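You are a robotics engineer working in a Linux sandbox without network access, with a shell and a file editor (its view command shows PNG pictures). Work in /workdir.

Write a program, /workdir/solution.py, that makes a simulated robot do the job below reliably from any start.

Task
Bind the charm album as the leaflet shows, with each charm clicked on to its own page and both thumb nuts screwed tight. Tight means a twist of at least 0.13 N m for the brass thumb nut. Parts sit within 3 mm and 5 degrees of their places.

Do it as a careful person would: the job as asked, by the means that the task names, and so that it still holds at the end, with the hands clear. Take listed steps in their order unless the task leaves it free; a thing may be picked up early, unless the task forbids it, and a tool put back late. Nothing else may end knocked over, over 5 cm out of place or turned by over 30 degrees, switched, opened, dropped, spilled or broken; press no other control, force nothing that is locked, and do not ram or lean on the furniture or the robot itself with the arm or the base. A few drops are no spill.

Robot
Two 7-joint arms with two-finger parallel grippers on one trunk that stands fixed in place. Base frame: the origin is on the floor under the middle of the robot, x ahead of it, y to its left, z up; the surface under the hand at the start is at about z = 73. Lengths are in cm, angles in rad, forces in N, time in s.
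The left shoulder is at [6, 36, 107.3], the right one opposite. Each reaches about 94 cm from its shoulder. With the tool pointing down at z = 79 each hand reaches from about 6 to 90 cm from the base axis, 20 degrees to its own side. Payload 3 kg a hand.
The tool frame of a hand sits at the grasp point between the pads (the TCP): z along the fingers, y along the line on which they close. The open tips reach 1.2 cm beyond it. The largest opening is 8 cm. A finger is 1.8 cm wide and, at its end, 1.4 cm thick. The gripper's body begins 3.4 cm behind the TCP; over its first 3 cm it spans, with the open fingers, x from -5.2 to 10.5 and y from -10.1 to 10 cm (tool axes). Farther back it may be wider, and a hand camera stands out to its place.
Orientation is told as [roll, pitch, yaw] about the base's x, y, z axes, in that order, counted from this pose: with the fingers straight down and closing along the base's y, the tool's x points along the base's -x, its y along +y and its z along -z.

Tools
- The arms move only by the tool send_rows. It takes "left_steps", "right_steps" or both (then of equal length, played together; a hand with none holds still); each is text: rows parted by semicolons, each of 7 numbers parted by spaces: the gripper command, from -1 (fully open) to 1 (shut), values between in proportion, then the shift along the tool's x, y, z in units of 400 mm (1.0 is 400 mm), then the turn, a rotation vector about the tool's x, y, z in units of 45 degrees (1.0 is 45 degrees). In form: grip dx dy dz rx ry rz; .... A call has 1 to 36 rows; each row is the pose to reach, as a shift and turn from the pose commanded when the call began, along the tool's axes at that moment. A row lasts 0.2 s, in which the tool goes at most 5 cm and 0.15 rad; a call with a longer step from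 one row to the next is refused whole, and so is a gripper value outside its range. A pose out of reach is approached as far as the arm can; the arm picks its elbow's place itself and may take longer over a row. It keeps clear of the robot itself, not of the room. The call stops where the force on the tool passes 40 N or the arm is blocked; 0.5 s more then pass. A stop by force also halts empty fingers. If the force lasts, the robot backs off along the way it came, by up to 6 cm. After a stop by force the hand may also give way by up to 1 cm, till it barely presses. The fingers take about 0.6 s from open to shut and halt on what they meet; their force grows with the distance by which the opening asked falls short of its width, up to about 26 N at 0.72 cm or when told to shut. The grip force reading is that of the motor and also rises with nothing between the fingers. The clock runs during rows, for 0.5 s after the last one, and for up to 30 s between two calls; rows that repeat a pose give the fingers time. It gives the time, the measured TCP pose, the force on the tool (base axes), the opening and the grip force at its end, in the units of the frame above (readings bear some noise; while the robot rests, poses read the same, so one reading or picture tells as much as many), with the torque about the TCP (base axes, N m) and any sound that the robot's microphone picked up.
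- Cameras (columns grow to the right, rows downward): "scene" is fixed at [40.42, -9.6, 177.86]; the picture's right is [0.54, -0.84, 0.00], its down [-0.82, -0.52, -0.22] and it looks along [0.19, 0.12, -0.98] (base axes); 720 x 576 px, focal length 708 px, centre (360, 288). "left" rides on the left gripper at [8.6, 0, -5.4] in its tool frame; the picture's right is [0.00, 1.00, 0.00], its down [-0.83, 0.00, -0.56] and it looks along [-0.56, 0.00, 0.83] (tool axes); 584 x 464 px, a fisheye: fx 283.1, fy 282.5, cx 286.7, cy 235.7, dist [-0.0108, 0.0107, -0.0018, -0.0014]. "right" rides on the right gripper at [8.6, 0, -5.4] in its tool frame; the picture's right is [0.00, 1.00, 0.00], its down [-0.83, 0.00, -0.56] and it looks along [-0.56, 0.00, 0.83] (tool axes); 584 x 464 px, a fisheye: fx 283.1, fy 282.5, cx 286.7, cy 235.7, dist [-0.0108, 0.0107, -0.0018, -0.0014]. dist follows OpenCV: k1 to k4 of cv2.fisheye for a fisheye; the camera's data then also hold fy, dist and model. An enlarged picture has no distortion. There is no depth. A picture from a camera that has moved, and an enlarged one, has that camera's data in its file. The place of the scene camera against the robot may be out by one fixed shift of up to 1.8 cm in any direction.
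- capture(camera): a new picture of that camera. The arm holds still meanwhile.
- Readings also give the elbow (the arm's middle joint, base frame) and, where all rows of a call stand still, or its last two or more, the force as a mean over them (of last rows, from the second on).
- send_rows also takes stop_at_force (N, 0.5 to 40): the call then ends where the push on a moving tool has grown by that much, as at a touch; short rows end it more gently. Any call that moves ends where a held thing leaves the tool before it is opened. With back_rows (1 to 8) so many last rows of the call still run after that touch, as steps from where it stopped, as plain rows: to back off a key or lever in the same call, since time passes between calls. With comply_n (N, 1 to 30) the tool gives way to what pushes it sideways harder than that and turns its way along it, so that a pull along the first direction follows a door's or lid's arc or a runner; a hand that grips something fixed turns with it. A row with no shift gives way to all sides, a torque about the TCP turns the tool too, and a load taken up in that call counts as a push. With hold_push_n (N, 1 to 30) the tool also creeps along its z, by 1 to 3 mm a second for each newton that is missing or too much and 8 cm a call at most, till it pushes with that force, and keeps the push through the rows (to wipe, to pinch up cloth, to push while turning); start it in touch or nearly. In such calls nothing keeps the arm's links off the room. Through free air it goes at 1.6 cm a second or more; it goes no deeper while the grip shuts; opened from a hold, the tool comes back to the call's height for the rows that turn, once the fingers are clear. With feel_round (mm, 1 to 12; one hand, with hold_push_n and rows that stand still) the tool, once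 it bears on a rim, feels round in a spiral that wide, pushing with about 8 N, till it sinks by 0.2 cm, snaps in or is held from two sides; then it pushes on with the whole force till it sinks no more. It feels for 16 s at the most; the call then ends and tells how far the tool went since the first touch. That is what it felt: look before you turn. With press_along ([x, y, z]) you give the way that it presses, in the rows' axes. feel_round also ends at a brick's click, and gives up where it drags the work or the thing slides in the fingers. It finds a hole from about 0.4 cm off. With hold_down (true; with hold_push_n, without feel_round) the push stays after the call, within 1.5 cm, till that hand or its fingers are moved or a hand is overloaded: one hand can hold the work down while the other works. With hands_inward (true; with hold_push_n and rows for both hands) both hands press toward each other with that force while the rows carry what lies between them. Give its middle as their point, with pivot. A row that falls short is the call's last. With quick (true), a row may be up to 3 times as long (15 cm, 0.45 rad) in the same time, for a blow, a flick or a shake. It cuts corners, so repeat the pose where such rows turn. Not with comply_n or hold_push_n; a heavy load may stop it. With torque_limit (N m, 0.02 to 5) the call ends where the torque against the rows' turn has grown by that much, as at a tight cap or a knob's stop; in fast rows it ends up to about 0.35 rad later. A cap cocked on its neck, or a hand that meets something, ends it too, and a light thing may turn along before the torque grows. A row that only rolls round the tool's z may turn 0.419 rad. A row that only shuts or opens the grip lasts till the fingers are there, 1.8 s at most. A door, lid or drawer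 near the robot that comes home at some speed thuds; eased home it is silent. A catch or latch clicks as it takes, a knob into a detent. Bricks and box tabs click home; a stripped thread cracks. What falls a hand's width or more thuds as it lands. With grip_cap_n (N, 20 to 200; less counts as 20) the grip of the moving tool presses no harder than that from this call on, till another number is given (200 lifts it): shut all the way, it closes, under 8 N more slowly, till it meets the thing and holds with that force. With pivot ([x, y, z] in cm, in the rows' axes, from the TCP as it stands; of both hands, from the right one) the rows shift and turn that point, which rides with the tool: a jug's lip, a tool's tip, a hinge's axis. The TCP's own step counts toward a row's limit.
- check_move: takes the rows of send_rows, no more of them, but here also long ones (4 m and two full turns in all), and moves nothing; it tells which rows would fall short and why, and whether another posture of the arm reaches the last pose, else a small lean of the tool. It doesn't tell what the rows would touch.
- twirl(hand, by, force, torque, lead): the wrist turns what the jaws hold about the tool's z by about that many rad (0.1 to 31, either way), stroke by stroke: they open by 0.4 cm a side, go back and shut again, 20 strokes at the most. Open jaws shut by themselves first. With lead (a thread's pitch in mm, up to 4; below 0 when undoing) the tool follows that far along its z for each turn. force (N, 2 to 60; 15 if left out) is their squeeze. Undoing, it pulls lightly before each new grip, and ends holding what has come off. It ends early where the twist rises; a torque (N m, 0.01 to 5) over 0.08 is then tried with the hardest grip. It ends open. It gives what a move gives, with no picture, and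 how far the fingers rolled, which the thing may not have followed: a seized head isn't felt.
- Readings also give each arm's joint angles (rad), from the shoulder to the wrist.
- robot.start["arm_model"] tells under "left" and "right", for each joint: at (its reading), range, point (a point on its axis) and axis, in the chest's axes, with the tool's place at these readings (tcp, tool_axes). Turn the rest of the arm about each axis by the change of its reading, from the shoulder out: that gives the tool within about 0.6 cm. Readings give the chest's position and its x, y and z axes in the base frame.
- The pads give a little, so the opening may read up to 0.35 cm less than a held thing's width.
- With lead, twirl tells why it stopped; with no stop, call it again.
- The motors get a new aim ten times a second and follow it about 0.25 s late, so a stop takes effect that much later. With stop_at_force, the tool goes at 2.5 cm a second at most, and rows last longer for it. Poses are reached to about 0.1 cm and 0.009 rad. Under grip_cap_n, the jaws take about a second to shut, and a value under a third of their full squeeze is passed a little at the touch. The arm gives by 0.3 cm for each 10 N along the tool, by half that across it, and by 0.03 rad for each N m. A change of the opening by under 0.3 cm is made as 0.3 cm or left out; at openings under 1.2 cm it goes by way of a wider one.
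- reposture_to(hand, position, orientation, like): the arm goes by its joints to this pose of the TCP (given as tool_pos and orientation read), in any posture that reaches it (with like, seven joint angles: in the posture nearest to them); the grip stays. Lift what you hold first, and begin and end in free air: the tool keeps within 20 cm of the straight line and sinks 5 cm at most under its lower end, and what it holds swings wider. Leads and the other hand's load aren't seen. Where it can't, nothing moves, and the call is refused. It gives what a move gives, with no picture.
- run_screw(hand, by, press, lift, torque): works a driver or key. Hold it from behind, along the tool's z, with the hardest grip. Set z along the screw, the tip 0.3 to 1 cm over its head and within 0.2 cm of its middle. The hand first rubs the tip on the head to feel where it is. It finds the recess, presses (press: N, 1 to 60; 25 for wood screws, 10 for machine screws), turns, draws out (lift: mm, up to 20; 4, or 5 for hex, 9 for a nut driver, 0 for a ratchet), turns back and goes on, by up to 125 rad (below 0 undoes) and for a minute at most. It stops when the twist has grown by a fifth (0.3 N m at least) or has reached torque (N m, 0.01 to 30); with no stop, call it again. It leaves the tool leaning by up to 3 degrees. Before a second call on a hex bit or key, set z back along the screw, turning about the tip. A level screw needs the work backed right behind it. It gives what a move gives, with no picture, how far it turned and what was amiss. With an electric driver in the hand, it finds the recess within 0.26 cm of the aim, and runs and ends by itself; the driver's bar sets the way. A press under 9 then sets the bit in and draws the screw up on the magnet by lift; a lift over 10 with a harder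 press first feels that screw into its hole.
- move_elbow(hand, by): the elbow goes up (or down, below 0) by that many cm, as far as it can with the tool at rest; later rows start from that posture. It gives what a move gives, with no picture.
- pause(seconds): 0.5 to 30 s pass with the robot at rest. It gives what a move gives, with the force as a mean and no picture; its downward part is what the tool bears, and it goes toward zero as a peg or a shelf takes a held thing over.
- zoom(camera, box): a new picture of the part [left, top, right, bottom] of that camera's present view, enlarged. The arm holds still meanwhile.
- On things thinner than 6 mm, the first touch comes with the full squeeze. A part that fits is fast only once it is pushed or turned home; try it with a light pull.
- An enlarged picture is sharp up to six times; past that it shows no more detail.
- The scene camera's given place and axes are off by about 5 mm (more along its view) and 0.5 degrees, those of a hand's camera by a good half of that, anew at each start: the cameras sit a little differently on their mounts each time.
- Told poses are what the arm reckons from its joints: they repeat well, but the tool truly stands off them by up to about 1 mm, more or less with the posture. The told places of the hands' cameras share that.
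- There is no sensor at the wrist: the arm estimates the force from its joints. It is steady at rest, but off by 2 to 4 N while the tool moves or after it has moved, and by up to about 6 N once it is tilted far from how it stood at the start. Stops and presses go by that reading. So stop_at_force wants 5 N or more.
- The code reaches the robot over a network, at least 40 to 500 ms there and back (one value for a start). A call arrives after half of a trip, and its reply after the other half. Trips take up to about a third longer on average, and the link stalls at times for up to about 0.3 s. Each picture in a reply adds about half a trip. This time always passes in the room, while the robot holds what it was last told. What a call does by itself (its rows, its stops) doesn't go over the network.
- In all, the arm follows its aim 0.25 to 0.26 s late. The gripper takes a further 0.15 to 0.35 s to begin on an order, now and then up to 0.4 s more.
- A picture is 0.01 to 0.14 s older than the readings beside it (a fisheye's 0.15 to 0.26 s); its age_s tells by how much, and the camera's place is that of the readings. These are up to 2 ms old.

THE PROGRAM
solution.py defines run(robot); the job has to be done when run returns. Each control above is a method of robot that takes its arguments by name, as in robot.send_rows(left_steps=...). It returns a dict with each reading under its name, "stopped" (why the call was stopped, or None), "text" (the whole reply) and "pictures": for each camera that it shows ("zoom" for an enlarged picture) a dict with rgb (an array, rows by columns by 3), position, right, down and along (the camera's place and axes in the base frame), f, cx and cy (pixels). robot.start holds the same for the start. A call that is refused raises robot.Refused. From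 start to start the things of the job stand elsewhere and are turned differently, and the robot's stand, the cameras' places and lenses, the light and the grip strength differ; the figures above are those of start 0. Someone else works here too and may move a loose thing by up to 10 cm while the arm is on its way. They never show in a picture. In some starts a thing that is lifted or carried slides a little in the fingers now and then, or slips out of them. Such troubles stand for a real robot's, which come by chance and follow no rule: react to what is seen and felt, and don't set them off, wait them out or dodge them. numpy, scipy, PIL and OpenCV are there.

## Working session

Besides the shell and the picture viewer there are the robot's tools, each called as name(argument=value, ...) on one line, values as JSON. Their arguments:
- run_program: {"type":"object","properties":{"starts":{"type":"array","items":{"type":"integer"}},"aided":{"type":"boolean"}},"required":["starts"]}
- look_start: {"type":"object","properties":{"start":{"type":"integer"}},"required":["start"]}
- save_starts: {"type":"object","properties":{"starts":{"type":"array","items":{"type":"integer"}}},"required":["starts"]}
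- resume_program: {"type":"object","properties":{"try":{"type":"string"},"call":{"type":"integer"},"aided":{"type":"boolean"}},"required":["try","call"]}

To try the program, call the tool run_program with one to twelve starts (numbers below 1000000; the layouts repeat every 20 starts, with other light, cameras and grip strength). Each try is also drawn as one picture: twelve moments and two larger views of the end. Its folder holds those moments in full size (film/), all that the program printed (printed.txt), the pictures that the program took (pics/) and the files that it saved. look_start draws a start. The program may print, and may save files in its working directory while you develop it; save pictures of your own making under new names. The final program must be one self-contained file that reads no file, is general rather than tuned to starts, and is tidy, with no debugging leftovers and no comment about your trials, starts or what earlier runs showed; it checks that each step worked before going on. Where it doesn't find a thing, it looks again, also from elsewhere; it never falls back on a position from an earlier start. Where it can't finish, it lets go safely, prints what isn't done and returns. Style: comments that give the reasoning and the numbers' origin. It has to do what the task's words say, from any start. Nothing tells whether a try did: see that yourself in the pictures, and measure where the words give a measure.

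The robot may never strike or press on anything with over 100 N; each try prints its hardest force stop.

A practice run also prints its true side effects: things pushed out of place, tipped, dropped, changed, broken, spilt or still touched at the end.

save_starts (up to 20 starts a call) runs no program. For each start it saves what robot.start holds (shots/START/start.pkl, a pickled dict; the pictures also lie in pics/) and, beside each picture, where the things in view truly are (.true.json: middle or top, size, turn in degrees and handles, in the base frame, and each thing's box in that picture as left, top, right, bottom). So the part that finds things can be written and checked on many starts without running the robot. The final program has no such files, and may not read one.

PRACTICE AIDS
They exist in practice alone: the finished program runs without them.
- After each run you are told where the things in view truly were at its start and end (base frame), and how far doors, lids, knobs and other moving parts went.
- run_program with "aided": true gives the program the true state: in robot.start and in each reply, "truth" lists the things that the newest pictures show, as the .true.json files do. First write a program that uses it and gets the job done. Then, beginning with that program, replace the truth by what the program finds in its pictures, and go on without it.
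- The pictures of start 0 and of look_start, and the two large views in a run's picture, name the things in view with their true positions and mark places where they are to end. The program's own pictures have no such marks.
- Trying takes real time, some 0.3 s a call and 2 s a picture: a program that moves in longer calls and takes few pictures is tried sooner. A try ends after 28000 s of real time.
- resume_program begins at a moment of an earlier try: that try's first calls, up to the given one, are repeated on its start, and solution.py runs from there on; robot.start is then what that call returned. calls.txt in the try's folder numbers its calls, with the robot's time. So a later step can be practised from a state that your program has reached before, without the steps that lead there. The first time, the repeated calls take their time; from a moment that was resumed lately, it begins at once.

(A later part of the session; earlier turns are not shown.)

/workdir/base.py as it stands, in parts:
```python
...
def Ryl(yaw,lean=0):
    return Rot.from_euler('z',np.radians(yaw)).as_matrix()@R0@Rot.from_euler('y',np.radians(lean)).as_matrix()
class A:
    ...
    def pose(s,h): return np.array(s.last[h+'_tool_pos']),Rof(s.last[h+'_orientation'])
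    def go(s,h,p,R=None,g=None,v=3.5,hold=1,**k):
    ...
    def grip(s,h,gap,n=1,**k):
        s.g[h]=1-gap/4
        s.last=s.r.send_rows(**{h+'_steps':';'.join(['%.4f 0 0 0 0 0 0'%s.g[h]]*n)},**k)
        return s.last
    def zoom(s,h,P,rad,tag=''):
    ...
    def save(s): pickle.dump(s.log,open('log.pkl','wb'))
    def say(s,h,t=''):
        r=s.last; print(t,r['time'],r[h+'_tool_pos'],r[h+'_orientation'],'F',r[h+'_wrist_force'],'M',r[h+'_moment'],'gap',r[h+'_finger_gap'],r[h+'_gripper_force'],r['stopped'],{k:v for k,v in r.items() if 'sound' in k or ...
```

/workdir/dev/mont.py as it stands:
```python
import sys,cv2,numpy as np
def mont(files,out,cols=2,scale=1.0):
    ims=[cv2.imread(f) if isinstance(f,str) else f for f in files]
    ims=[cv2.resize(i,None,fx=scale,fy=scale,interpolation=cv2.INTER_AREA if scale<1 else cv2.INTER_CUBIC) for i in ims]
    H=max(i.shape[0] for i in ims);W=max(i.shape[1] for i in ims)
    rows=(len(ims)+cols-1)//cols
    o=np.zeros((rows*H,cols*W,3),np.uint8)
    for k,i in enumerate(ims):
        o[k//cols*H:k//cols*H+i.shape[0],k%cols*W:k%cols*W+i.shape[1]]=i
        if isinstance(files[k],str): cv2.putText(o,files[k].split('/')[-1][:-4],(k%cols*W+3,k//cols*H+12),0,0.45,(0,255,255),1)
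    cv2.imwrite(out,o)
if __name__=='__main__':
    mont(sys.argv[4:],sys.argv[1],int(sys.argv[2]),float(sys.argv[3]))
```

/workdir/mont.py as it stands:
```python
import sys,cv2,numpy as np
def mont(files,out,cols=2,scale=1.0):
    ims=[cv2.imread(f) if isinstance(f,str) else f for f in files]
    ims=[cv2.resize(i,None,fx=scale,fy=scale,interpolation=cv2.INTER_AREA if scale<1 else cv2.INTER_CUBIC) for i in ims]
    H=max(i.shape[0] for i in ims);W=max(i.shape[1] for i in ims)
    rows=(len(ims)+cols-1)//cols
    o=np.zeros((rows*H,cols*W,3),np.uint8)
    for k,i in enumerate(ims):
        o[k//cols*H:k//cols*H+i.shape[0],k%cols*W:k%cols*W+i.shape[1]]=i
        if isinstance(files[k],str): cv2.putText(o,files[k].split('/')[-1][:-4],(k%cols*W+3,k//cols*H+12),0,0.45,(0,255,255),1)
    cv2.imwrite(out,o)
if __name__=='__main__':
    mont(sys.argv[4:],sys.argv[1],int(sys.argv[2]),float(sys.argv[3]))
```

```bash
cd /workdir; cat base.py > solution.py; cat >> solution.py <<'EOF'
def run(robot):
    a=A(robot); h='right'
    a.log.append(dict(tag='start',start=robot.start))
    a.go('left',(42,50,105))
    r=robot.check_move(right_steps='-1 0 0 0.3 0 0 0; -1 -0.6 0 0.3 0 0 0; -1 0 0 0.3 0 0 3; -1 0 0 0.3 0 0 -3')
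    print({k:v for k,v in r.items() if k not in('truth',)})
    P=np.array([55,-18,75.3])
    a.go(h,P+[0,0,14],Ryl(0))
    for d in ((4,0,8),(-4,5,8),(-4,-5,8),(4,0,8),(4,0,14),(-4,0,6),(4,0,8)):
        a.go(h,P+d,Ryl(0),hold=0); a.say(h,'end'); a.zoom(h,P,7,'a')
        a.last=robot.pause(seconds=1); a.say(h,'  +1'); a.zoom(h,P,7,'b')
    p,R=a.pose(h)
    for sg in (-1,1): a.zoom(h,p+R@[0,sg*4.6,0.2],1.8,'pad')
    for y in (90,-90):
        a.go(h,P+[0,0,10],Ryl(0)); a.go(h,P+[0,0,10],Ryl(y),hold=5); a.zoom(h,P,7,'c')
    a.go(h,P+[0,0,10],Ryl(0),hold=4); a.zoom(h,P,7,'c')
    a.grip(h,0,3)
    Q=np.array([56,-8,74.1])
    a.go(h,Q+[0,0,4],Ryl(0)); a.go(h,Q+[0,0,1.6],Ryl(0),hold=5); a.say(h,'touch')
    for i in range(9):
        a.last=robot.send_rows(right_steps=';'.join(['1 0 0 %f 0 0 0'%(0.08/40)]*6)); a.say(h,'t%d'%i)
    a.go(h,Q+[0,0,14],Ryl(0),hold=4); a.say(h,'up')
    J=np.array([66,2,74.7])
    a.go(h,J+[-2,2,14],Ryl(0),hold=4); a.zoom(h,J+[0,4,3],5,'jig')
    a.go(h,J+[2,2.8,12],Ryl(0),hold=1); a.go(h,J+[2,3.3,6.6],Ryl(0),hold=4); a.say(h,'beside')
    for i in range(7):
        a.last=robot.send_rows(right_steps=';'.join(['1 0 %f 0 0 0 0'%(0.1/40)]*5)); a.say(h,'p%d'%i)
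    a.zoom(h,J+[0,4,3],5,'jig')
    a.go(h,J+[2,3,6.6],Ryl(0),hold=1);a.go(h,J+[-2,2,14],Ryl(0),hold=4); a.zoom(h,J+[0,4,3],5,'jig')
    a.save()
EOF
```

```text
(no output)
```

run_program(starts=[10])

```text
start 10: the program ran to its end; ended at 118 s after 69 calls; force stops 0; side effects: none; picture: runs/007_start10/film.png
truly, at the start (base frame, cm): spine strip middle [70.5, 33.1, 74.5], turned -70.0 degrees; blue tag page middle [74.0, -18.0, 75.5], turned -90.0 degrees; spine strip middle [59.4, 8.3, 74.5], turned 15.0 degrees; yellow tag page middle [64.5, 22.0, 75.5], turned -90.0 degrees; spine strip middle [51.3, 27.3, 74.5], turned -91.0 degrees; green tag page middle [55.0, -18.0, 75.5], turned -90.0 degrees; spine strip middle [76.9, -4.0, 74.5], turned -16.0 degrees; pink tag page middle [74.0, 22.0, 75.5], turned -90.0 degrees; spine strip middle [49.9, 5.4, 74.5], turned 180.0 degrees; black album cover middle [64.5, -18.0, 75.5], turned -90.0 degrees; gold ring charm middle [76.2, 9.4, 74.5], turned -112.0 degrees; purple flower charm middle [70.7, -26.4, 74.5], turned -170.0 degrees; white hexagon charm middle [76.7, 34.5, 74.5], turned -60.0 degrees; teal sun charm middle [76.9, 41.5, 74.5], turned -1.0 degrees; red cog charm middle [59.0, -35.4, 74.5], turned -97.0 degrees; brass thumb nut middle [49.4, -5.3, 74.6], turned -158.0 degrees
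truly, at the end (base frame, cm): spine strip middle [70.5, 33.1, 74.5], turned -70.0 degrees; blue tag page middle [74.0, -18.0, 75.5], turned -90.0 degrees; spine strip middle [59.4, 8.3, 74.5], turned 15.0 degrees; yellow tag page middle [64.5, 22.0, 75.5], turned -90.0 degrees; spine strip middle [51.3, 27.3, 74.5], turned -91.0 degrees; green tag page middle [55.0, -18.0, 75.5], turned -90.0 degrees; spine strip middle [76.9, -4.0, 74.5], turned -16.0 degrees; pink tag page middle [74.0, 22.0, 75.5], turned -90.0 degrees; spine strip middle [49.9, 5.4, 74.5], turned 180.0 degrees; black album cover middle [64.5, -18.0, 75.5], turned -90.0 degrees; gold ring charm middle [76.2, 9.4, 74.5], turned -112.0 degrees; purple flower charm middle [70.7, -26.4, 74.5], turned -170.0 degrees; white hexagon charm middle [76.7, 34.5, 74.5], turned -61.0 degrees; teal sun charm middle [76.9, 41.5, 74.5], turned -1.0 degrees; red cog charm middle [59.0, -35.4, 74.5], turned -97.0 degrees; brass thumb nut middle [49.4, -5.3, 74.6], turned -158.0 degrees
 35.1 [50.96, -18.02, 81.31] [0.0, 0.0, 0.0] F [-1.7, -0.7, -2.1] M [0.09, -0.15, 0.01] gap 8.01 0.0 None {}
end 37.3 [59.1, -17.94, 83.28] [0.0, 0.004, 0.0] F [-2.4, 1.6, -1.2] M [-0.19, -0.41, -0.14] gap 8.01 0.0 None {}
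  +1 40.0 [59.06, -17.96, 83.26] [0.0, 0.0, 0.0] F [-1.3, 1.2, -0.3] M [-0.13, -0.26, -0.1] gap 8.01 0.1 None {}
touch 68.7 [55.97, -8.1, 75.75] [0.0, 0.002, 0.0] F [-0.6, -0.2, -1.0] M [0.06, -0.12, -0.18] gap 0.0 27.4 None {}
t0 70.8 [56.02, -8.0, 75.66] [0.0, 0.002, 0.0] F [-1.9, 0.6, -1.2] M [-0.05, -0.15, -0.21] gap 0.0 27.2 None {}
t1 73.0 [56.01, -8.01, 75.56] [0.0, 0.002, 0.0] F [-2.3, 0.6, -1.9] M [-0.11, -0.23, -0.06] gap 0.0 26.9 None {}
t2 75.2 [56.01, -8.02, 75.45] [0.0, 0.002, 0.0] F [-1.7, 0.2, -1.1] M [0.0, -0.18, -0.09] gap 0.0 27.0 None {}
t3 77.4 [56.01, -8.02, 75.45] [0.0, 0.002, 0.0] F [-1.7, 0.1, -1.1] M [0.01, -0.2, -0.08] gap 0.0 26.7 None {}
t4 79.6 [56.02, -8.0, 75.36] [0.0, 0.002, 0.0] F [-1.6, 0.1, -1.2] M [-0.08, -0.2, -0.1] gap 0.0 27.0 None {}
t5 81.8 [56.02, -8.0, 75.32] [0.0, 0.0, 0.0] F [-1.4, -0.9, 1.3] M [0.1, -0.19, -0.11] gap 0.0 27.8 None {}
t6 84.1 [56.02, -8.0, 75.32] [0.0, 0.0, 0.0] F [-1.9, -1.2, 2.4] M [0.07, -0.17, -0.09] gap 0.0 26.9 None {}
t7 86.2 [56.02, -8.0, 75.32] [0.0, 0.0, 0.0] F [-2.6, -1.8, 4.6] M [0.09, -0.13, -0.12] gap 0.0 26.5 None {}
t8 88.4 [56.02, -8.0, 75.32] [0.0, 0.0, 0.0] F [-3.6, -2.3, 6.9] M [0.08, -0.17, -0.11] gap 0.0 27.2 None {}
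up 91.0 [55.97, -8.01, 87.79] [0.0, 0.002, 0.0] F [-1.6, 0.4, 0.5] M [-0.07, -0.16, -0.37] gap 0.0 27.1 None {}
beside 98.3 [68.02, 5.32, 81.29] [0.007, 0.002, -0.002] F [-1.4, 1.1, -0.5] M [-0.23, -0.13, -0.08] gap 0.0 27.1 None {}
p0 100.3 [68.07, 5.39, 81.3] [0.005, 0.002, -0.002] F [-1.0, 0.6, -0.4] M [-0.11, -0.04, -0.14] gap 0.0 27.1 None {}
p1 102.3 [68.03, 5.55, 81.28] [0.005, 0.002, -0.002] F [-0.9, -0.2, -1.1] M [-0.03, -0.01, -0.12] gap 0.0 27.0 None {}
p2 104.3 [68.07, 5.62, 81.31] [0.005, 0.002, -0.002] F [-0.2, -0.3, -2.5] M [-0.04, -0.12, -0.08] gap 0.0 26.9 None {}
p3 106.2 [68.05, 5.73, 81.32] [0.005, 0.002, -0.002] F [-1.1, 0.5, -2.2] M [-0.26, -0.29, -0.23] gap 0.0 26.9 None {}
p4 108.2 [68.05, 5.73, 81.32] [0.005, 0.002, -0.002] F [-1.0, 0.6, -2.2] M [-0.27, -0.29, -0.23] gap 0.0 26.8 None {}
p5 110.2 [68.05, 5.9, 81.33] [0.005, 0.002, -0.002] F [-1.0, -0.4, -1.1] M [-0.03, -0.31, -0.16] gap 0.0 26.9 None {}
p6 112.1 [68.06, 5.99, 81.34] [0.005, 0.002, 0.0] F [-1.8, -0.8, -0.2] M [0.08, -0.23, -0.12] gap 0.0 27.5 None {}
```

```bash
cd /workdir && ls -la && cat base.py && cat src/s1_geometry.py
```

```text
total 52
drwxr-xr-x  9 agent agent 4096 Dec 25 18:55 .
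drwxr-xr-x 22 root  root  4096 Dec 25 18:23 ..
-rw-r--r--  1 agent agent 2156 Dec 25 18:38 base.py
drwxr-xr-x  2 agent agent 4096 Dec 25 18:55 dev
-rw-r--r--  1 agent agent  746 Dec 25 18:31 mont.py
drwxr-xr-x  2 agent agent 4096 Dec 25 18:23 pics
drwxr-xr-x 17 agent agent 4096 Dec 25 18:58 runs
drwxr-xr-x 22 agent agent 4096 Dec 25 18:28 shots
-rw-r--r--  1 agent agent 3747 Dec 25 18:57 solution.py
drwxr-xr-x  2 agent agent 4096 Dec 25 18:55 src
drwxr-xr-x  3 agent agent 4096 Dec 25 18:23 start0
drwxr-xr-x  2 agent agent 4096 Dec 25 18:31 v
import numpy as np, cv2, pickle
from scipy.spatial.transform import Rotation as Rot
R0=np.diag([-1.,1,-1])
def Rof(o): return Rot.from_euler('xyz',o).as_matrix()@R0
def Ryl(yaw,lean=0):
    return Rot.from_euler('z',np.radians(yaw)).as_matrix()@R0@Rot.from_euler('y',np.radians(lean)).as_matrix()
class A:
    def __init__(s,robot):
        s.r=robot; s.last=robot.start; s.g={'left':-1,'right':-1}; s.log=[]
        s.mp=np.array([8.6,0,-5.4]); s.mR=np.array([[0,1,0],[-.8275,0,-.5615],[-.5615,0,.8275]]).T
    def pose(s,h): return np.array(s.last[h+'_tool_pos']),Rof(s.last[h+'_orientation'])
    def go(s,h,p,R=None,g=None,v=3.5,hold=1,**k):
        if g is not None: s.g[h]=g
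        p0,Ra=s.pose(h); Rb=Ra if R is None else R
        d=Ra.T@(np.array(p)-p0); rv=Rot.from_matrix(Ra.T@Rb).as_rotvec()
        n=int(max(1,np.ceil(np.linalg.norm(d)/v),np.ceil(np.linalg.norm(rv)/0.14)))
        rows=[[s.g[h],*(d*(i+1)/n/40),*(rv*(i+1)/n/(np.pi/4))] for i in range(n)]
        rows+= [rows[-1]]*hold
        s.last=s.r.send_rows(**{h+'_steps':';'.join(' '.join('%.5f'%v for v in r) for r in rows)},**k)
        return s.last
    def grip(s,h,gap,n=1,**k):
        s.g[h]=1-gap/4
        s.last=s.r.send_rows(**{h+'_steps':';'.join(['%.4f 0 0 0 0 0 0'%s.g[h]]*n)},**k)
        return s.last
    def zoom(s,h,P,rad,tag=''):
        p,R=s.pose(h); q=s.mR.T@(R.T@(np.array(P)-p)-s.mp)
        th=np.arctan2(np.hypot(q[0],q[1]),q[2]); u=283*th*q[:2]/max(np.hypot(q[0],q[1]),1e-9)+[286.7,235.7]
        w=283*rad/np.linalg.norm(q)
        box=[int(max(0,u[0]-w)),int(max(0,u[1]-w)),int(min(584,u[0]+w)),int(min(464,u[1]+w))]
        r=s.r.zoom(camera=h,box=box)
        z=r['pictures']['zoom']
        s.log.append(dict(tag=tag,pic=z,h=h,p=s.pose(h)[0],R=s.pose(h)[1],gap=s.last[h+'_finger_gap'],truth=r.get('truth'),box=box))
        return z
    def save(s): pickle.dump(s.log,open('log.pkl','wb'))
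    def say(s,h,t=''):
        r=s.last; print(t,r['time'],r[h+'_tool_pos'],r[h+'_orientation'],'F',r[h+'_wrist_force'],'M',r[h+'_moment'],'gap',r[h+'_finger_gap'],r[h+'_gripper_force'],r['stopped'],{k:v for k,v in r.items() if 'sound' in k or 'heard' in k})
import cv2
import numpy as np
from numpy.linalg import inv, norm
from scipy.optimize import least_squares
from scipy.spatial.transform import Rotation

UP = np.array([0.0, 0.0, 1.0])


class Trouble(Exception):
    """A step did not work; the text says which and how."""


# --------------------------------------------------------------------------- poses (4 x 4, cm)

def pose(position=(0, 0, 0), rotation=None):
    result = np.eye(4)
    result[:3, 3] = position
    if rotation is not None:
        result[:3, :3] = rotation
    return result


def turn(axis, degrees):
    return pose(rotation=Rotation.from_euler(axis, degrees, degrees=True).as_matrix())


def twist(six):
    """The pose of a shift (cm) and a rotation vector (rad)."""
    return pose(six[:3], Rotation.from_rotvec(six[3:]).as_matrix())


def untwist(frame):
    return np.r_[frame[:3, 3], Rotation.from_matrix(frame[:3, :3]).as_rotvec()]


def apply(frame, points):
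    return np.asarray(points, float) @ frame[:3, :3].T + frame[:3, 3]


def raised(frame, height):
    return pose(UP * height) @ frame


def apart(a, b):
    """Distance (cm) and angle (degrees) between two poses."""
    six = untwist(inv(a) @ b)
    return norm(six[:3]), np.degrees(norm(six[3:]))


def tilt(frame):
    """Degrees between the frame's z and the vertical, whichever way up."""
    return np.degrees(np.arccos(min(1.0, abs(frame[2, 2]))))


def heading(frame):
    return np.degrees(np.arctan2(frame[1, 0], frame[0, 0]))


def wrap(angle, period=360.0):
    return (angle + period / 2) % period - period / 2


def grid(*axes):
    return np.stack(np.meshgrid(*axes, indexing="ij"), -1).reshape(-1, len(axes)).astype(float)


def span(reach, step):
    count = int(round(reach / step))
    return np.arange(-count, count + 1) * step


# --------------------------------------------------------------------------- shapes

def polar(radii, degrees):
    angles = np.radians(degrees)
    return np.c_[np.cos(angles), np.sin(angles)] * np.reshape(radii, (-1, 1))


def toothed(count, profile):
    """An outline that repeats a profile of (degrees, radius) corners count times."""
    angles, radii = np.array(profile, float).T
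    return np.vstack([polar(radii, angles + k * 360 / count) for k in range(count)])


def along_outline(corners, spacing):
    """Points along a closed outline, clear of its corners, and their tangents."""
    points, tangents = [], []
    for a, b in zip(corners, np.roll(corners, -1, 0)):
        count = max(1, round(norm(b - a) / spacing))
        points.append(a + np.outer((np.arange(count) + 0.5) / count, b - a))
        tangents.append(np.tile((b - a) / norm(b - a), (count, 1)))
    return np.vstack(points), np.vstack(tangents)


def circle(centre, radius, count=16):
    """A clockwise ring, so that as a hole it has the material on its left like an outline."""
    angles = -np.arange(count) * 360 / count
    return centre + polar(radius, angles), polar(1, angles - 90)


def at_height(flat, height=0.0):
    return np.c_[flat, np.full(len(flat), height)]


class Plate:
    """A flat part: an outline with round holes, given a thickness. The origin is its middle."""

    def __init__(self, corners, thick, holes, bore, period, spacing):
        self.corners, self.thick, self.period = np.array(corners, float), thick, period
        self.holes = np.array(holes, float)
        self.radius = norm(self.corners, axis=1).max()
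        rim = along_outline(self.corners, spacing)
        rings = [circle(hole, bore) for hole in self.holes]
        self.points = np.vstack([rim[0]] + [ring[0] for ring in rings])
        self.tangents = np.vstack([rim[1]] + [ring[1] for ring in rings])
        self.on_rim = np.arange(len(self.points)) < len(rim[0])

    def box(self):
        return np.r_[np.abs(self.corners).max(0), self.thick / 2]

    def edges(self, eyes):
        """Points and tangents of both faces' edges, and which of them each eye (n x 3) sees."""
        outward = self.tangents[:, ::-1] * [1, -1]
        rays = eyes[:, None, :2] - self.points
        # The far face's rim shows where the wall turns to the eye by 15 degrees or more.
        wall = ((rays * outward).sum(2) > 0.25 * norm(rays, axis=2)) & self.on_rim
        half = self.thick / 2
        seen = np.hstack([wall | (side * eyes[:, 2:] > half) for side in (1, -1)])
        points = np.vstack([at_height(self.points, half), at_height(self.points, -half)])
        return points, np.vstack([at_height(self.tangents)] * 2), seen


# All sizes were measured in enlarged pictures. Pages, strips and the album share their axes: x runs
# from the spine to the tag hole, z is up.
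SPINE_X, POST_Y, PIN_X = -5.3, 2.0, 2.4
POST_RADIUS, POST_TIP_RADIUS, POST_HEIGHT = 0.25, 0.15, 6.35
PIN_HEIGHT = 0.65
PAGE = Plate([(-6.2, -2.9), (4.7, -2.9), (6.2, -1.4), (6.2, 1.4), (4.7, 2.9), (-6.2, 2.9)], 0.3,
             [(SPINE_X, -POST_Y), (SPINE_X, POST_Y), (5.3, 0)], 0.3, 360, 0.3)
STRIP = Plate([(-0.9, -2.9), (0.9, -2.9), (0.9, 2.9), (-0.9, 2.9)], 0.8,
              [(0, -POST_Y), (0, POST_Y)], 0.3, 180, 0.2)
NUT = Plate(toothed(40, [(0, 0.88)]), 1.1, [(0, 0)], 0.28, 0, 0.2)


def charm(count, profile, period):
    return Plate(toothed(count, profile), 0.8, [(0, 0)], 0.29, period, 0.2)


RING = charm(40, [(0, 1.2)], 0)
FLOWER = charm(6, [(0, 1.3), (7.5, 1.28), (15, 1.22), (22.5, 1.13), (30, 1.02), (37.5, 1.13),
                   (45, 1.22), (52.5, 1.28)], 60)
HEXAGON = charm(6, [(0, 1.35)], 60)
SUN = charm(12, [(0, 1.4), (15, 1.05)], 30)
COG = charm(10, [(1.5, 1.1), (8.0, 1.4), (17.5, 1.4), (24.0, 1.1)], 36)


class Posts:
    """The two posts from a height up, with the back cover's edges while it lies bare."""

    radius, period = 8.0, 360

    def __init__(self, height=0.0):
        self.height = height

    def edges(self, eyes):
        points, tangents = [], []
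        if self.height == 0:
            flat = np.abs(PAGE.points[:, 0] - SPINE_X) > 0.31
            points, tangents = [at_height(PAGE.points[flat])], [at_height(PAGE.tangents[flat])]
        heights = np.linspace(self.height + 0.1, POST_HEIGHT - 0.25, 20)
        for foot in PAGE.holes[:2]:
            ray = eyes[:, :2].mean(0) - foot
            for side in (1, -1):
                flank = foot + side * POST_RADIUS * ray[::-1] * [1, -1] / norm(ray)
                points.append(np.c_[np.tile(flank, (len(heights), 1)), heights])
                tangents.append(np.tile(UP, (len(heights), 1)))
            ring, ring_tangents = circle(foot, POST_TIP_RADIUS)
            points.append(at_height(ring, POST_HEIGHT))
            tangents.append(at_height(ring_tangents))
        points = np.vstack(points)
        return points, np.vstack(tangents), np.ones((len(eyes), len(points)), bool)
```

```bash
cd /workdir && cat src/s2_vision.py && cat dev/lib.py && ls dev runs && cat solution.py | tail -60
```

```text
# --------------------------------------------------------------------------- pictures and edge fits

def camera_pose(picture):
    axes = np.array([picture["right"], picture["down"], picture["along"]], float).T
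    return pose(picture["position"], Rotation.from_matrix(axes).as_matrix())


def pixels(lens, points):
    """Where points, given in the camera's frame, fall in its picture."""
    flat = points[..., :2] / np.maximum(points[..., 2:], 1e-3)
    if "dist" in lens:
        off = np.maximum(norm(points[..., :2], axis=-1, keepdims=True), 1e-9)
        angle = np.arctan2(off, points[..., 2:])
        bent = angle * (1 + sum(k * angle ** (2 * i + 2) for i, k in enumerate(lens["dist"])))
        flat = points[..., :2] / off * bent
    return flat * [lens["f"], lens.get("fy", lens["f"])] + [lens["cx"] - 0.5, lens["cy"] - 0.5]


def sample(image, places):
    return cv2.remap(image, places.astype(np.float32), None, cv2.INTER_LINEAR,
                     borderMode=cv2.BORDER_REPLICATE)


def behind_box(eye, points, frame, half):
    """Which points a box (its pose and half sizes) hides from the eye."""
    start, ends = apply(inv(frame), eye), apply(inv(frame), points)
    rays = ends - start
    rays[np.abs(rays) < 1e-9] = 1e-9
    a, b = (-np.asarray(half) - start) / rays, (np.asarray(half) - start) / rays
    enter, leave = np.minimum(a, b).max(-1), np.maximum(a, b).min(-1)
    return (enter < leave) & (enter < 1) & (leave > 0)


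class View:
    """A picture, its camera's pose, and the boxes (fingers, a held part) that are in the way."""

    def __init__(self, picture, camera, screens=()):
        self.picture, self.camera, self.screens = picture, camera, list(screens)
        self.rgb = picture["rgb"]
        self.cache = {}

    def project(self, points):
        return pixels(self.picture, apply(inv(self.camera), points))

    def shows(self, points, border=3):
        places = self.project(points)
        seen = ((places > border) & (places < np.array(self.rgb.shape[1::-1]) - border)).all(-1)
        for frame, half in self.screens:
            seen &= ~behind_box(self.camera[:3, 3], points, frame, half)
        return seen

    def scale(self, point):
        """Pixels to the cm at that point."""
        return self.picture["f"] / max(apply(inv(self.camera), point)[2], 1.0)

    def blurred(self, sigma):
        sigma = round(max(sigma, 0.75) * 4) / 4
        if sigma not in self.cache:
            self.cache[sigma] = cv2.GaussianBlur(self.rgb.astype(np.float32), (0, 0), sigma)
        return self.cache[sigma], sigma

    def nearness(self, shrink):
        """For 8 directions, how near (0 to 100) each place of the shrunk picture is to such an edge."""
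        if ("near", shrink) not in self.cache:
            # Edges are traced at twice the size, so that a hole's or a tooth's still come apart.
            fine = min(1.0, 2 * shrink)
            small = cv2.resize(self.rgb.astype(np.float32), None, fx=fine, fy=fine,
                               interpolation=cv2.INTER_AREA)
            small = cv2.GaussianBlur(small, (0, 0), 0.8)
            dx, dy = cv2.Sobel(small, cv2.CV_32F, 1, 0), cv2.Sobel(small, cv2.CV_32F, 0, 1)
            best = (dx ** 2 + dy ** 2).argmax(2)[..., None]
            dx, dy = (np.take_along_axis(d, best, 2)[..., 0] for d in (dx, dy))
            edge = cv2.Canny(dx.astype(np.int16), dy.astype(np.int16), 16, 32, L2gradient=True) > 0
            direction = np.degrees(np.arctan2(dx, -dy))
            maps = []
            for k in range(8):
                such = edge & (np.abs(wrap(direction - k * 22.5, 180)) < 22.5)
                away = cv2.distanceTransform((~such).astype(np.uint8), cv2.DIST_L2, 3)
                near = np.clip(1 - away * shrink / fine / 2.5, 0, 1) * 100
                maps.append(cv2.resize(near, None, fx=shrink / fine, fy=shrink / fine,
                                       interpolation=cv2.INTER_AREA).astype(np.uint8))
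            self.cache["near", shrink] = np.array(maps)
        return self.cache["near", shrink]

    def trace(self, points, tangents, reach):
        """Seeks an edge within reach (cm) across each tangent.

        Gives the normal (camera frame) of the plane through the camera and the edge found, so that
        its product with a point is the miss in cm, and whether there was an edge at all.
        """
        places = self.project(points)
        along = self.project(points + 0.01 * tangents) - places
        along /= norm(along, axis=1, keepdims=True) + 1e-12
        across = along[:, ::-1] * [1, -1]
        width = max(2.5, reach * self.scale(points.mean(0)))
        image, sigma = self.blurred(width / 8)
        offsets = np.linspace(-width, width, 25)
        step = offsets[1] - offsets[0]
        line = places[:, None] + across[:, None] * offsets[:, None]
        slope = np.zeros((len(points), len(offsets), 3), np.float32)
        for aside in (-1, 0, 1):
            there = line + aside * sigma * along[:, None]
            slope += sample(image, there + sigma * across[:, None])
            slope -= sample(image, there - sigma * across[:, None])
        slope = norm(slope, axis=2) / 3
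        before, middle, after = slope[:, :-2], slope[:, 1:-1], slope[:, 2:]
        # A change under 6 grey levels is grain or the soft edge of a shadow.
        peak = (middle > before) & (middle >= after) & (middle > 6)
        liking = peak * np.sqrt(middle) * np.exp(-1.5 * (offsets[1:-1] / width) ** 2)
        pick = np.arange(len(points)), liking.argmax(1)
        bend = np.minimum(before[pick] - 2 * middle[pick] + after[pick], -1e-6)
        shift = offsets[1:-1][pick[1]] + step * (before[pick] - after[pick]) / (2 * bend)
        found = peak.any(1)
        edge = places + across * np.where(found, shift, 0)[:, None]
        flat = (edge - [self.picture["cx"] - 0.5, self.picture["cy"] - 0.5]) / self.picture["f"]
        planes = np.c_[across, -(across * flat).sum(1)]
        return planes / norm(planes, axis=1, keepdims=True), found


def visible_edges(shape, frame, view):
    """The shape's edge points and tangents (its own frame) that the view shows."""
    points, tangents, seen = shape.edges(apply(inv(frame), view.camera[:3, 3])[None])
    seen = seen[0] & view.shows(apply(frame, points))
    return points[seen], tangents[seen]


def search(shape, views, frames, shifts, step, keep):
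    """Tries every pose with every shift on a grid of step cm, and gives the best unlike ones."""
    frames = np.array(frames)
    middle = frames[:, :3, 3].mean(0)
    total = np.zeros((len(frames), len(shifts)), np.float32)
    for view in views:
        shrink = min(1.0, round(1 / (step * view.scale(middle)), 2))
        moves = np.rint((view.project(middle + shifts) - view.project(middle)) * shrink).astype(int)
        wide = np.abs(moves).max()
        maps = np.pad(view.nearness(shrink), ((0, 1), (wide, wide), (wide, wide)))
        windows = np.lib.stride_tricks.sliding_window_view(maps, (2 * wide + 1,) * 2, (1, 2))
        eyes = np.einsum("hji,hj->hi", frames[:, :3, :3], view.camera[:3, 3] - frames[:, :3, 3])
        points, tangents, seen = shape.edges(eyes)
        sums = np.zeros((len(frames), 2 * wide + 1, 2 * wide + 1), np.uint16)
        counts = np.zeros(len(frames))
        for i in np.flatnonzero(seen.any(0)):
            point = frames[:, :3, :3] @ points[i] + frames[:, :3, 3]
            place = view.project(point)
            along = view.project(point + 0.01 * frames[:, :3, :3] @ tangents[i]) - place
            direction = np.rint(np.arctan2(along[:, 1], along[:, 0]) * 8 / np.pi).astype(int) % 8
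            u, v = np.clip(np.rint((place + 0.5) * shrink - 0.5).astype(int), 0,
                           np.array(windows.shape[2:0:-1]) - 1).T
            shown = seen[:, i] & view.shows(point)
            sums += windows[np.where(shown, direction, 8), v, u]
            counts += shown
        # Each point costs 35, so a pose gains by explaining more edge, not by showing more of it.
        total += sums[:, moves[:, 1] + wide, moves[:, 0] + wide] - 35 * counts[:, None]
    best = total.argmax(1)
    found = []
    for h in np.argsort(-total.max(1))[:40 * keep]:
        frame = pose(shifts[best[h]]) @ frames[h]
        if all(apart(frame, other)[0] > 3 * step or twisted(shape, frame, other) > 14
               for other in found):
            found.append(frame)
        if len(found) == keep:
            break
    return found


def twisted(shape, a, b):
    """Degrees by which two poses of a shape differ, not counting what looks the same."""
    between = inv(a) @ b
    spin = abs(wrap(heading(between), shape.period)) if shape.period else 0.0
    return max(tilt(between), spin)


def refine(shape, views, frame, doubt, reaches, expected=None):
    """Draws a pose to the edges in the views; doubt (6 sigmas) ties it to the expected pose.

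    Gives the pose and the share of its visible edge that lies on an edge in the pictures.
    """
    expected = frame if expected is None else expected
    share = 0.0
    for reach in reaches:
        seen = []
        for view in views:
            points, tangents = visible_edges(shape, frame, view)
            if len(points):
                planes, found = view.trace(apply(frame, points), tangents @ frame[:3, :3].T, reach)
                slack = max(reach / 3, 0.8 / view.scale(frame[:3, 3]))
                seen.append((points, planes @ view.camera[:3, :3].T, view.camera[:3, 3], found, slack))
        if sum(len(entry[0]) for entry in seen) < 20:
            return frame, 0.0
        for _ in range(3):
            matrix = np.diag(1 / np.square(doubt))
            pull = -matrix @ untwist(inv(expected) @ frame)
            hits = []
            for points, planes, eye, found, slack in seen:
                miss = ((apply(frame, points) - eye) * planes).sum(1)
                local = planes @ frame[:3, :3]
                slopes = np.c_[local, np.cross(points, local)]
                weight = found / (1 + (miss / slack) ** 2) ** 2 / (3 * slack) ** 2
                matrix = matrix + slopes.T @ (slopes * weight[:, None])
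                pull = pull - slopes.T @ (weight * miss)
                hits.append(found & (np.abs(miss) < 1.2 * slack))
            frame = frame @ twist(np.linalg.solve(matrix, pull))
        share = float(np.concatenate(hits).mean())
    return frame, share


REACHES = (0.2, 0.15, 0.1, 0.07, 0.045, 0.045)
LOOSE = np.array([1.0, 1.0, 1.0, 0.5, 0.5, 0.5])
LEVEL = np.array([1.0, 1.0, 0.15, 0.004, 0.004, 0.5])


def locate(shape, views, frames, shifts, doubt, step=0.1, keep=3):
    fits = [refine(shape, views, frame, doubt, REACHES)
            for frame in search(shape, views, frames, shifts, step, keep)]
    return max(fits, key=lambda fit: fit[1])


def spins(shape, frame):
    """The pose turned about its own z in steps that move the rim by 0.3 cm at most."""
    if not shape.period:
        return [frame]
    count = int(np.ceil(np.radians(shape.period) * shape.radius / 0.3)) + 1
    return [frame @ turn("z", shape.period * k / count) for k in range(count)]


def any_way_up(shape, position):
    """Poses with the part's axis anywhere from upright to level, some 10 degrees apart."""
    frames = []
    for lean in range(0, 91, 10):
        count = max(1, round(36 * np.sin(np.radians(lean))))
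        for way in np.arange(count) * 360 / count:
            frames += spins(shape, pose(position) @ turn("z", way) @ turn("y", lean))
    return frames
import glob,pickle,json,time,sys
import mont
for f in sorted(glob.glob('/workdir/src/s[0-9]_*.py')): exec(compile(open(f).read(),f,'exec'))
np.set_printoptions(precision=3,suppress=True,linewidth=170)
STARTS=(0,2,3,4,5,7,11,13,14,15)
def load(s): return pickle.load(open(f'/workdir/runs/006_start{s}/log.pkl','rb'))
def draw(view,shape,frame,im=None,col=(255,0,255)):
    im=view.rgb[...,::-1].copy() if im is None else im
    P,_=visible_edges(shape,frame,view)
    for u in view.project(apply(frame,P)): cv2.circle(im,tuple((u*16).astype(int)),24,col,-1,cv2.LINE_AA,4)
    return im
dev:
c1.pkl
c1.py
c2.py
collect1.py
g0.py
g1.npy
g1.py
g2.py
lib.py
mont.py
vis0.py

runs:
002_start10
003_start10
004_start10
005_start10
006_start0
006_start11
006_start13
006_start14
006_start15
006_start2
006_start3
006_start4
006_start5
006_start7
007_start10
class A:
    def __init__(s,robot):
        s.r=robot; s.last=robot.start; s.g={'left':-1,'right':-1}; s.log=[]
        s.mp=np.array([8.6,0,-5.4]); s.mR=np.array([[0,1,0],[-.8275,0,-.5615],[-.5615,0,.8275]]).T
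    def pose(s,h): return np.array(s.last[h+'_tool_pos']),Rof(s.last[h+'_orientation'])
    def go(s,h,p,R=None,g=None,v=3.5,hold=1,**k):
        if g is not None: s.g[h]=g
        p0,Ra=s.pose(h); Rb=Ra if R is None else R
        d=Ra.T@(np.array(p)-p0); rv=Rot.from_matrix(Ra.T@Rb).as_rotvec()
        n=int(max(1,np.ceil(np.linalg.norm(d)/v),np.ceil(np.linalg.norm(rv)/0.14)))
        rows=[[s.g[h],*(d*(i+1)/n/40),*(rv*(i+1)/n/(np.pi/4))] for i in range(n)]
        rows+= [rows[-1]]*hold
        s.last=s.r.send_rows(**{h+'_steps':';'.join(' '.join('%.5f'%v for v in r) for r in rows)},**k)
        return s.last
    def grip(s,h,gap,n=1,**k):
        s.g[h]=1-gap/4
        s.last=s.r.send_rows(**{h+'_steps':';'.join(['%.4f 0 0 0 0 0 0'%s.g[h]]*n)},**k)
        return s.last
    def zoom(s,h,P,rad,tag=''):
        p,R=s.pose(h); q=s.mR.T@(R.T@(np.array(P)-p)-s.mp)
        th=np.arctan2(np.hypot(q[0],q[1]),q[2]); u=283*th*q[:2]/max(np.hypot(q[0],q[1]),1e-9)+[286.7,235.7]
        w=283*rad/np.linalg.norm(q)
        box=[int(max(0,u[0]-w)),int(max(0,u[1]-w)),int(min(584,u[0]+w)),int(min(464,u[1]+w))]
        r=s.r.zoom(camera=h,box=box)
        z=r['pictures']['zoom']
        s.log.append(dict(tag=tag,pic=z,h=h,p=s.pose(h)[0],R=s.pose(h)[1],gap=s.last[h+'_finger_gap'],truth=r.get('truth'),box=box))
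        return z
    def save(s): pickle.dump(s.log,open('log.pkl','wb'))
    def say(s,h,t=''):
        r=s.last; print(t,r['time'],r[h+'_tool_pos'],r[h+'_orientation'],'F',r[h+'_wrist_force'],'M',r[h+'_moment'],'gap',r[h+'_finger_gap'],r[h+'_gripper_force'],r['stopped'],{k:v for k,v in r.items() if 'sound' in k or 'heard' in k})
def run(robot):
    a=A(robot); h='right'
    a.log.append(dict(tag='start',start=robot.start))
    a.go('left',(42,50,105))
    r=robot.check_move(right_steps='-1 0 0 0.3 0 0 0; -1 -0.6 0 0.3 0 0 0; -1 0 0 0.3 0 0 3; -1 0 0 0.3 0 0 -3')
    print({k:v for k,v in r.items() if k not in('truth',)})
    P=np.array([55,-18,75.3])
    a.go(h,P+[0,0,14],Ryl(0))
    for d in ((4,0,8),(-4,5,8),(-4,-5,8),(4,0,8),(4,0,14),(-4,0,6),(4,0,8)):
        a.go(h,P+d,Ryl(0),hold=0); a.say(h,'end'); a.zoom(h,P,7,'a')
        a.last=robot.pause(seconds=1); a.say(h,'  +1'); a.zoom(h,P,7,'b')
    p,R=a.pose(h)
    for sg in (-1,1): a.zoom(h,p+R@[0,sg*4.6,0.2],1.8,'pad')
    for y in (90,-90):
        a.go(h,P+[0,0,10],Ryl(0)); a.go(h,P+[0,0,10],Ryl(y),hold=5); a.zoom(h,P,7,'c')
    a.go(h,P+[0,0,10],Ryl(0),hold=4); a.zoom(h,P,7,'c')
    a.grip(h,0,3)
    Q=np.array([56,-8,74.1])
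    a.go(h,Q+[0,0,4],Ryl(0)); a.go(h,Q+[0,0,1.6],Ryl(0),hold=5); a.say(h,'touch')
    for i in range(9):
        a.last=robot.send_rows(right_steps=';'.join(['1 0 0 %f 0 0 0'%(0.08/40)]*6)); a.say(h,'t%d'%i)
    a.go(h,Q+[0,0,14],Ryl(0),hold=4); a.say(h,'up')
    J=np.array([66,2,74.7])
    a.go(h,J+[-2,2,14],Ryl(0),hold=4); a.zoom(h,J+[0,4,3],5,'jig')
    a.go(h,J+[2,2.8,12],Ryl(0),hold=1); a.go(h,J+[2,3.3,6.6],Ryl(0),hold=4); a.say(h,'beside')
    for i in range(7):
        a.last=robot.send_rows(right_steps=';'.join(['1 0 %f 0 0 0 0'%(0.1/40)]*5)); a.say(h,'p%d'%i)
    a.zoom(h,J+[0,4,3],5,'jig')
    a.go(h,J+[2,3,6.6],Ryl(0),hold=1);a.go(h,J+[-2,2,14],Ryl(0),hold=4); a.zoom(h,J+[0,4,3],5,'jig')
    a.save()
```

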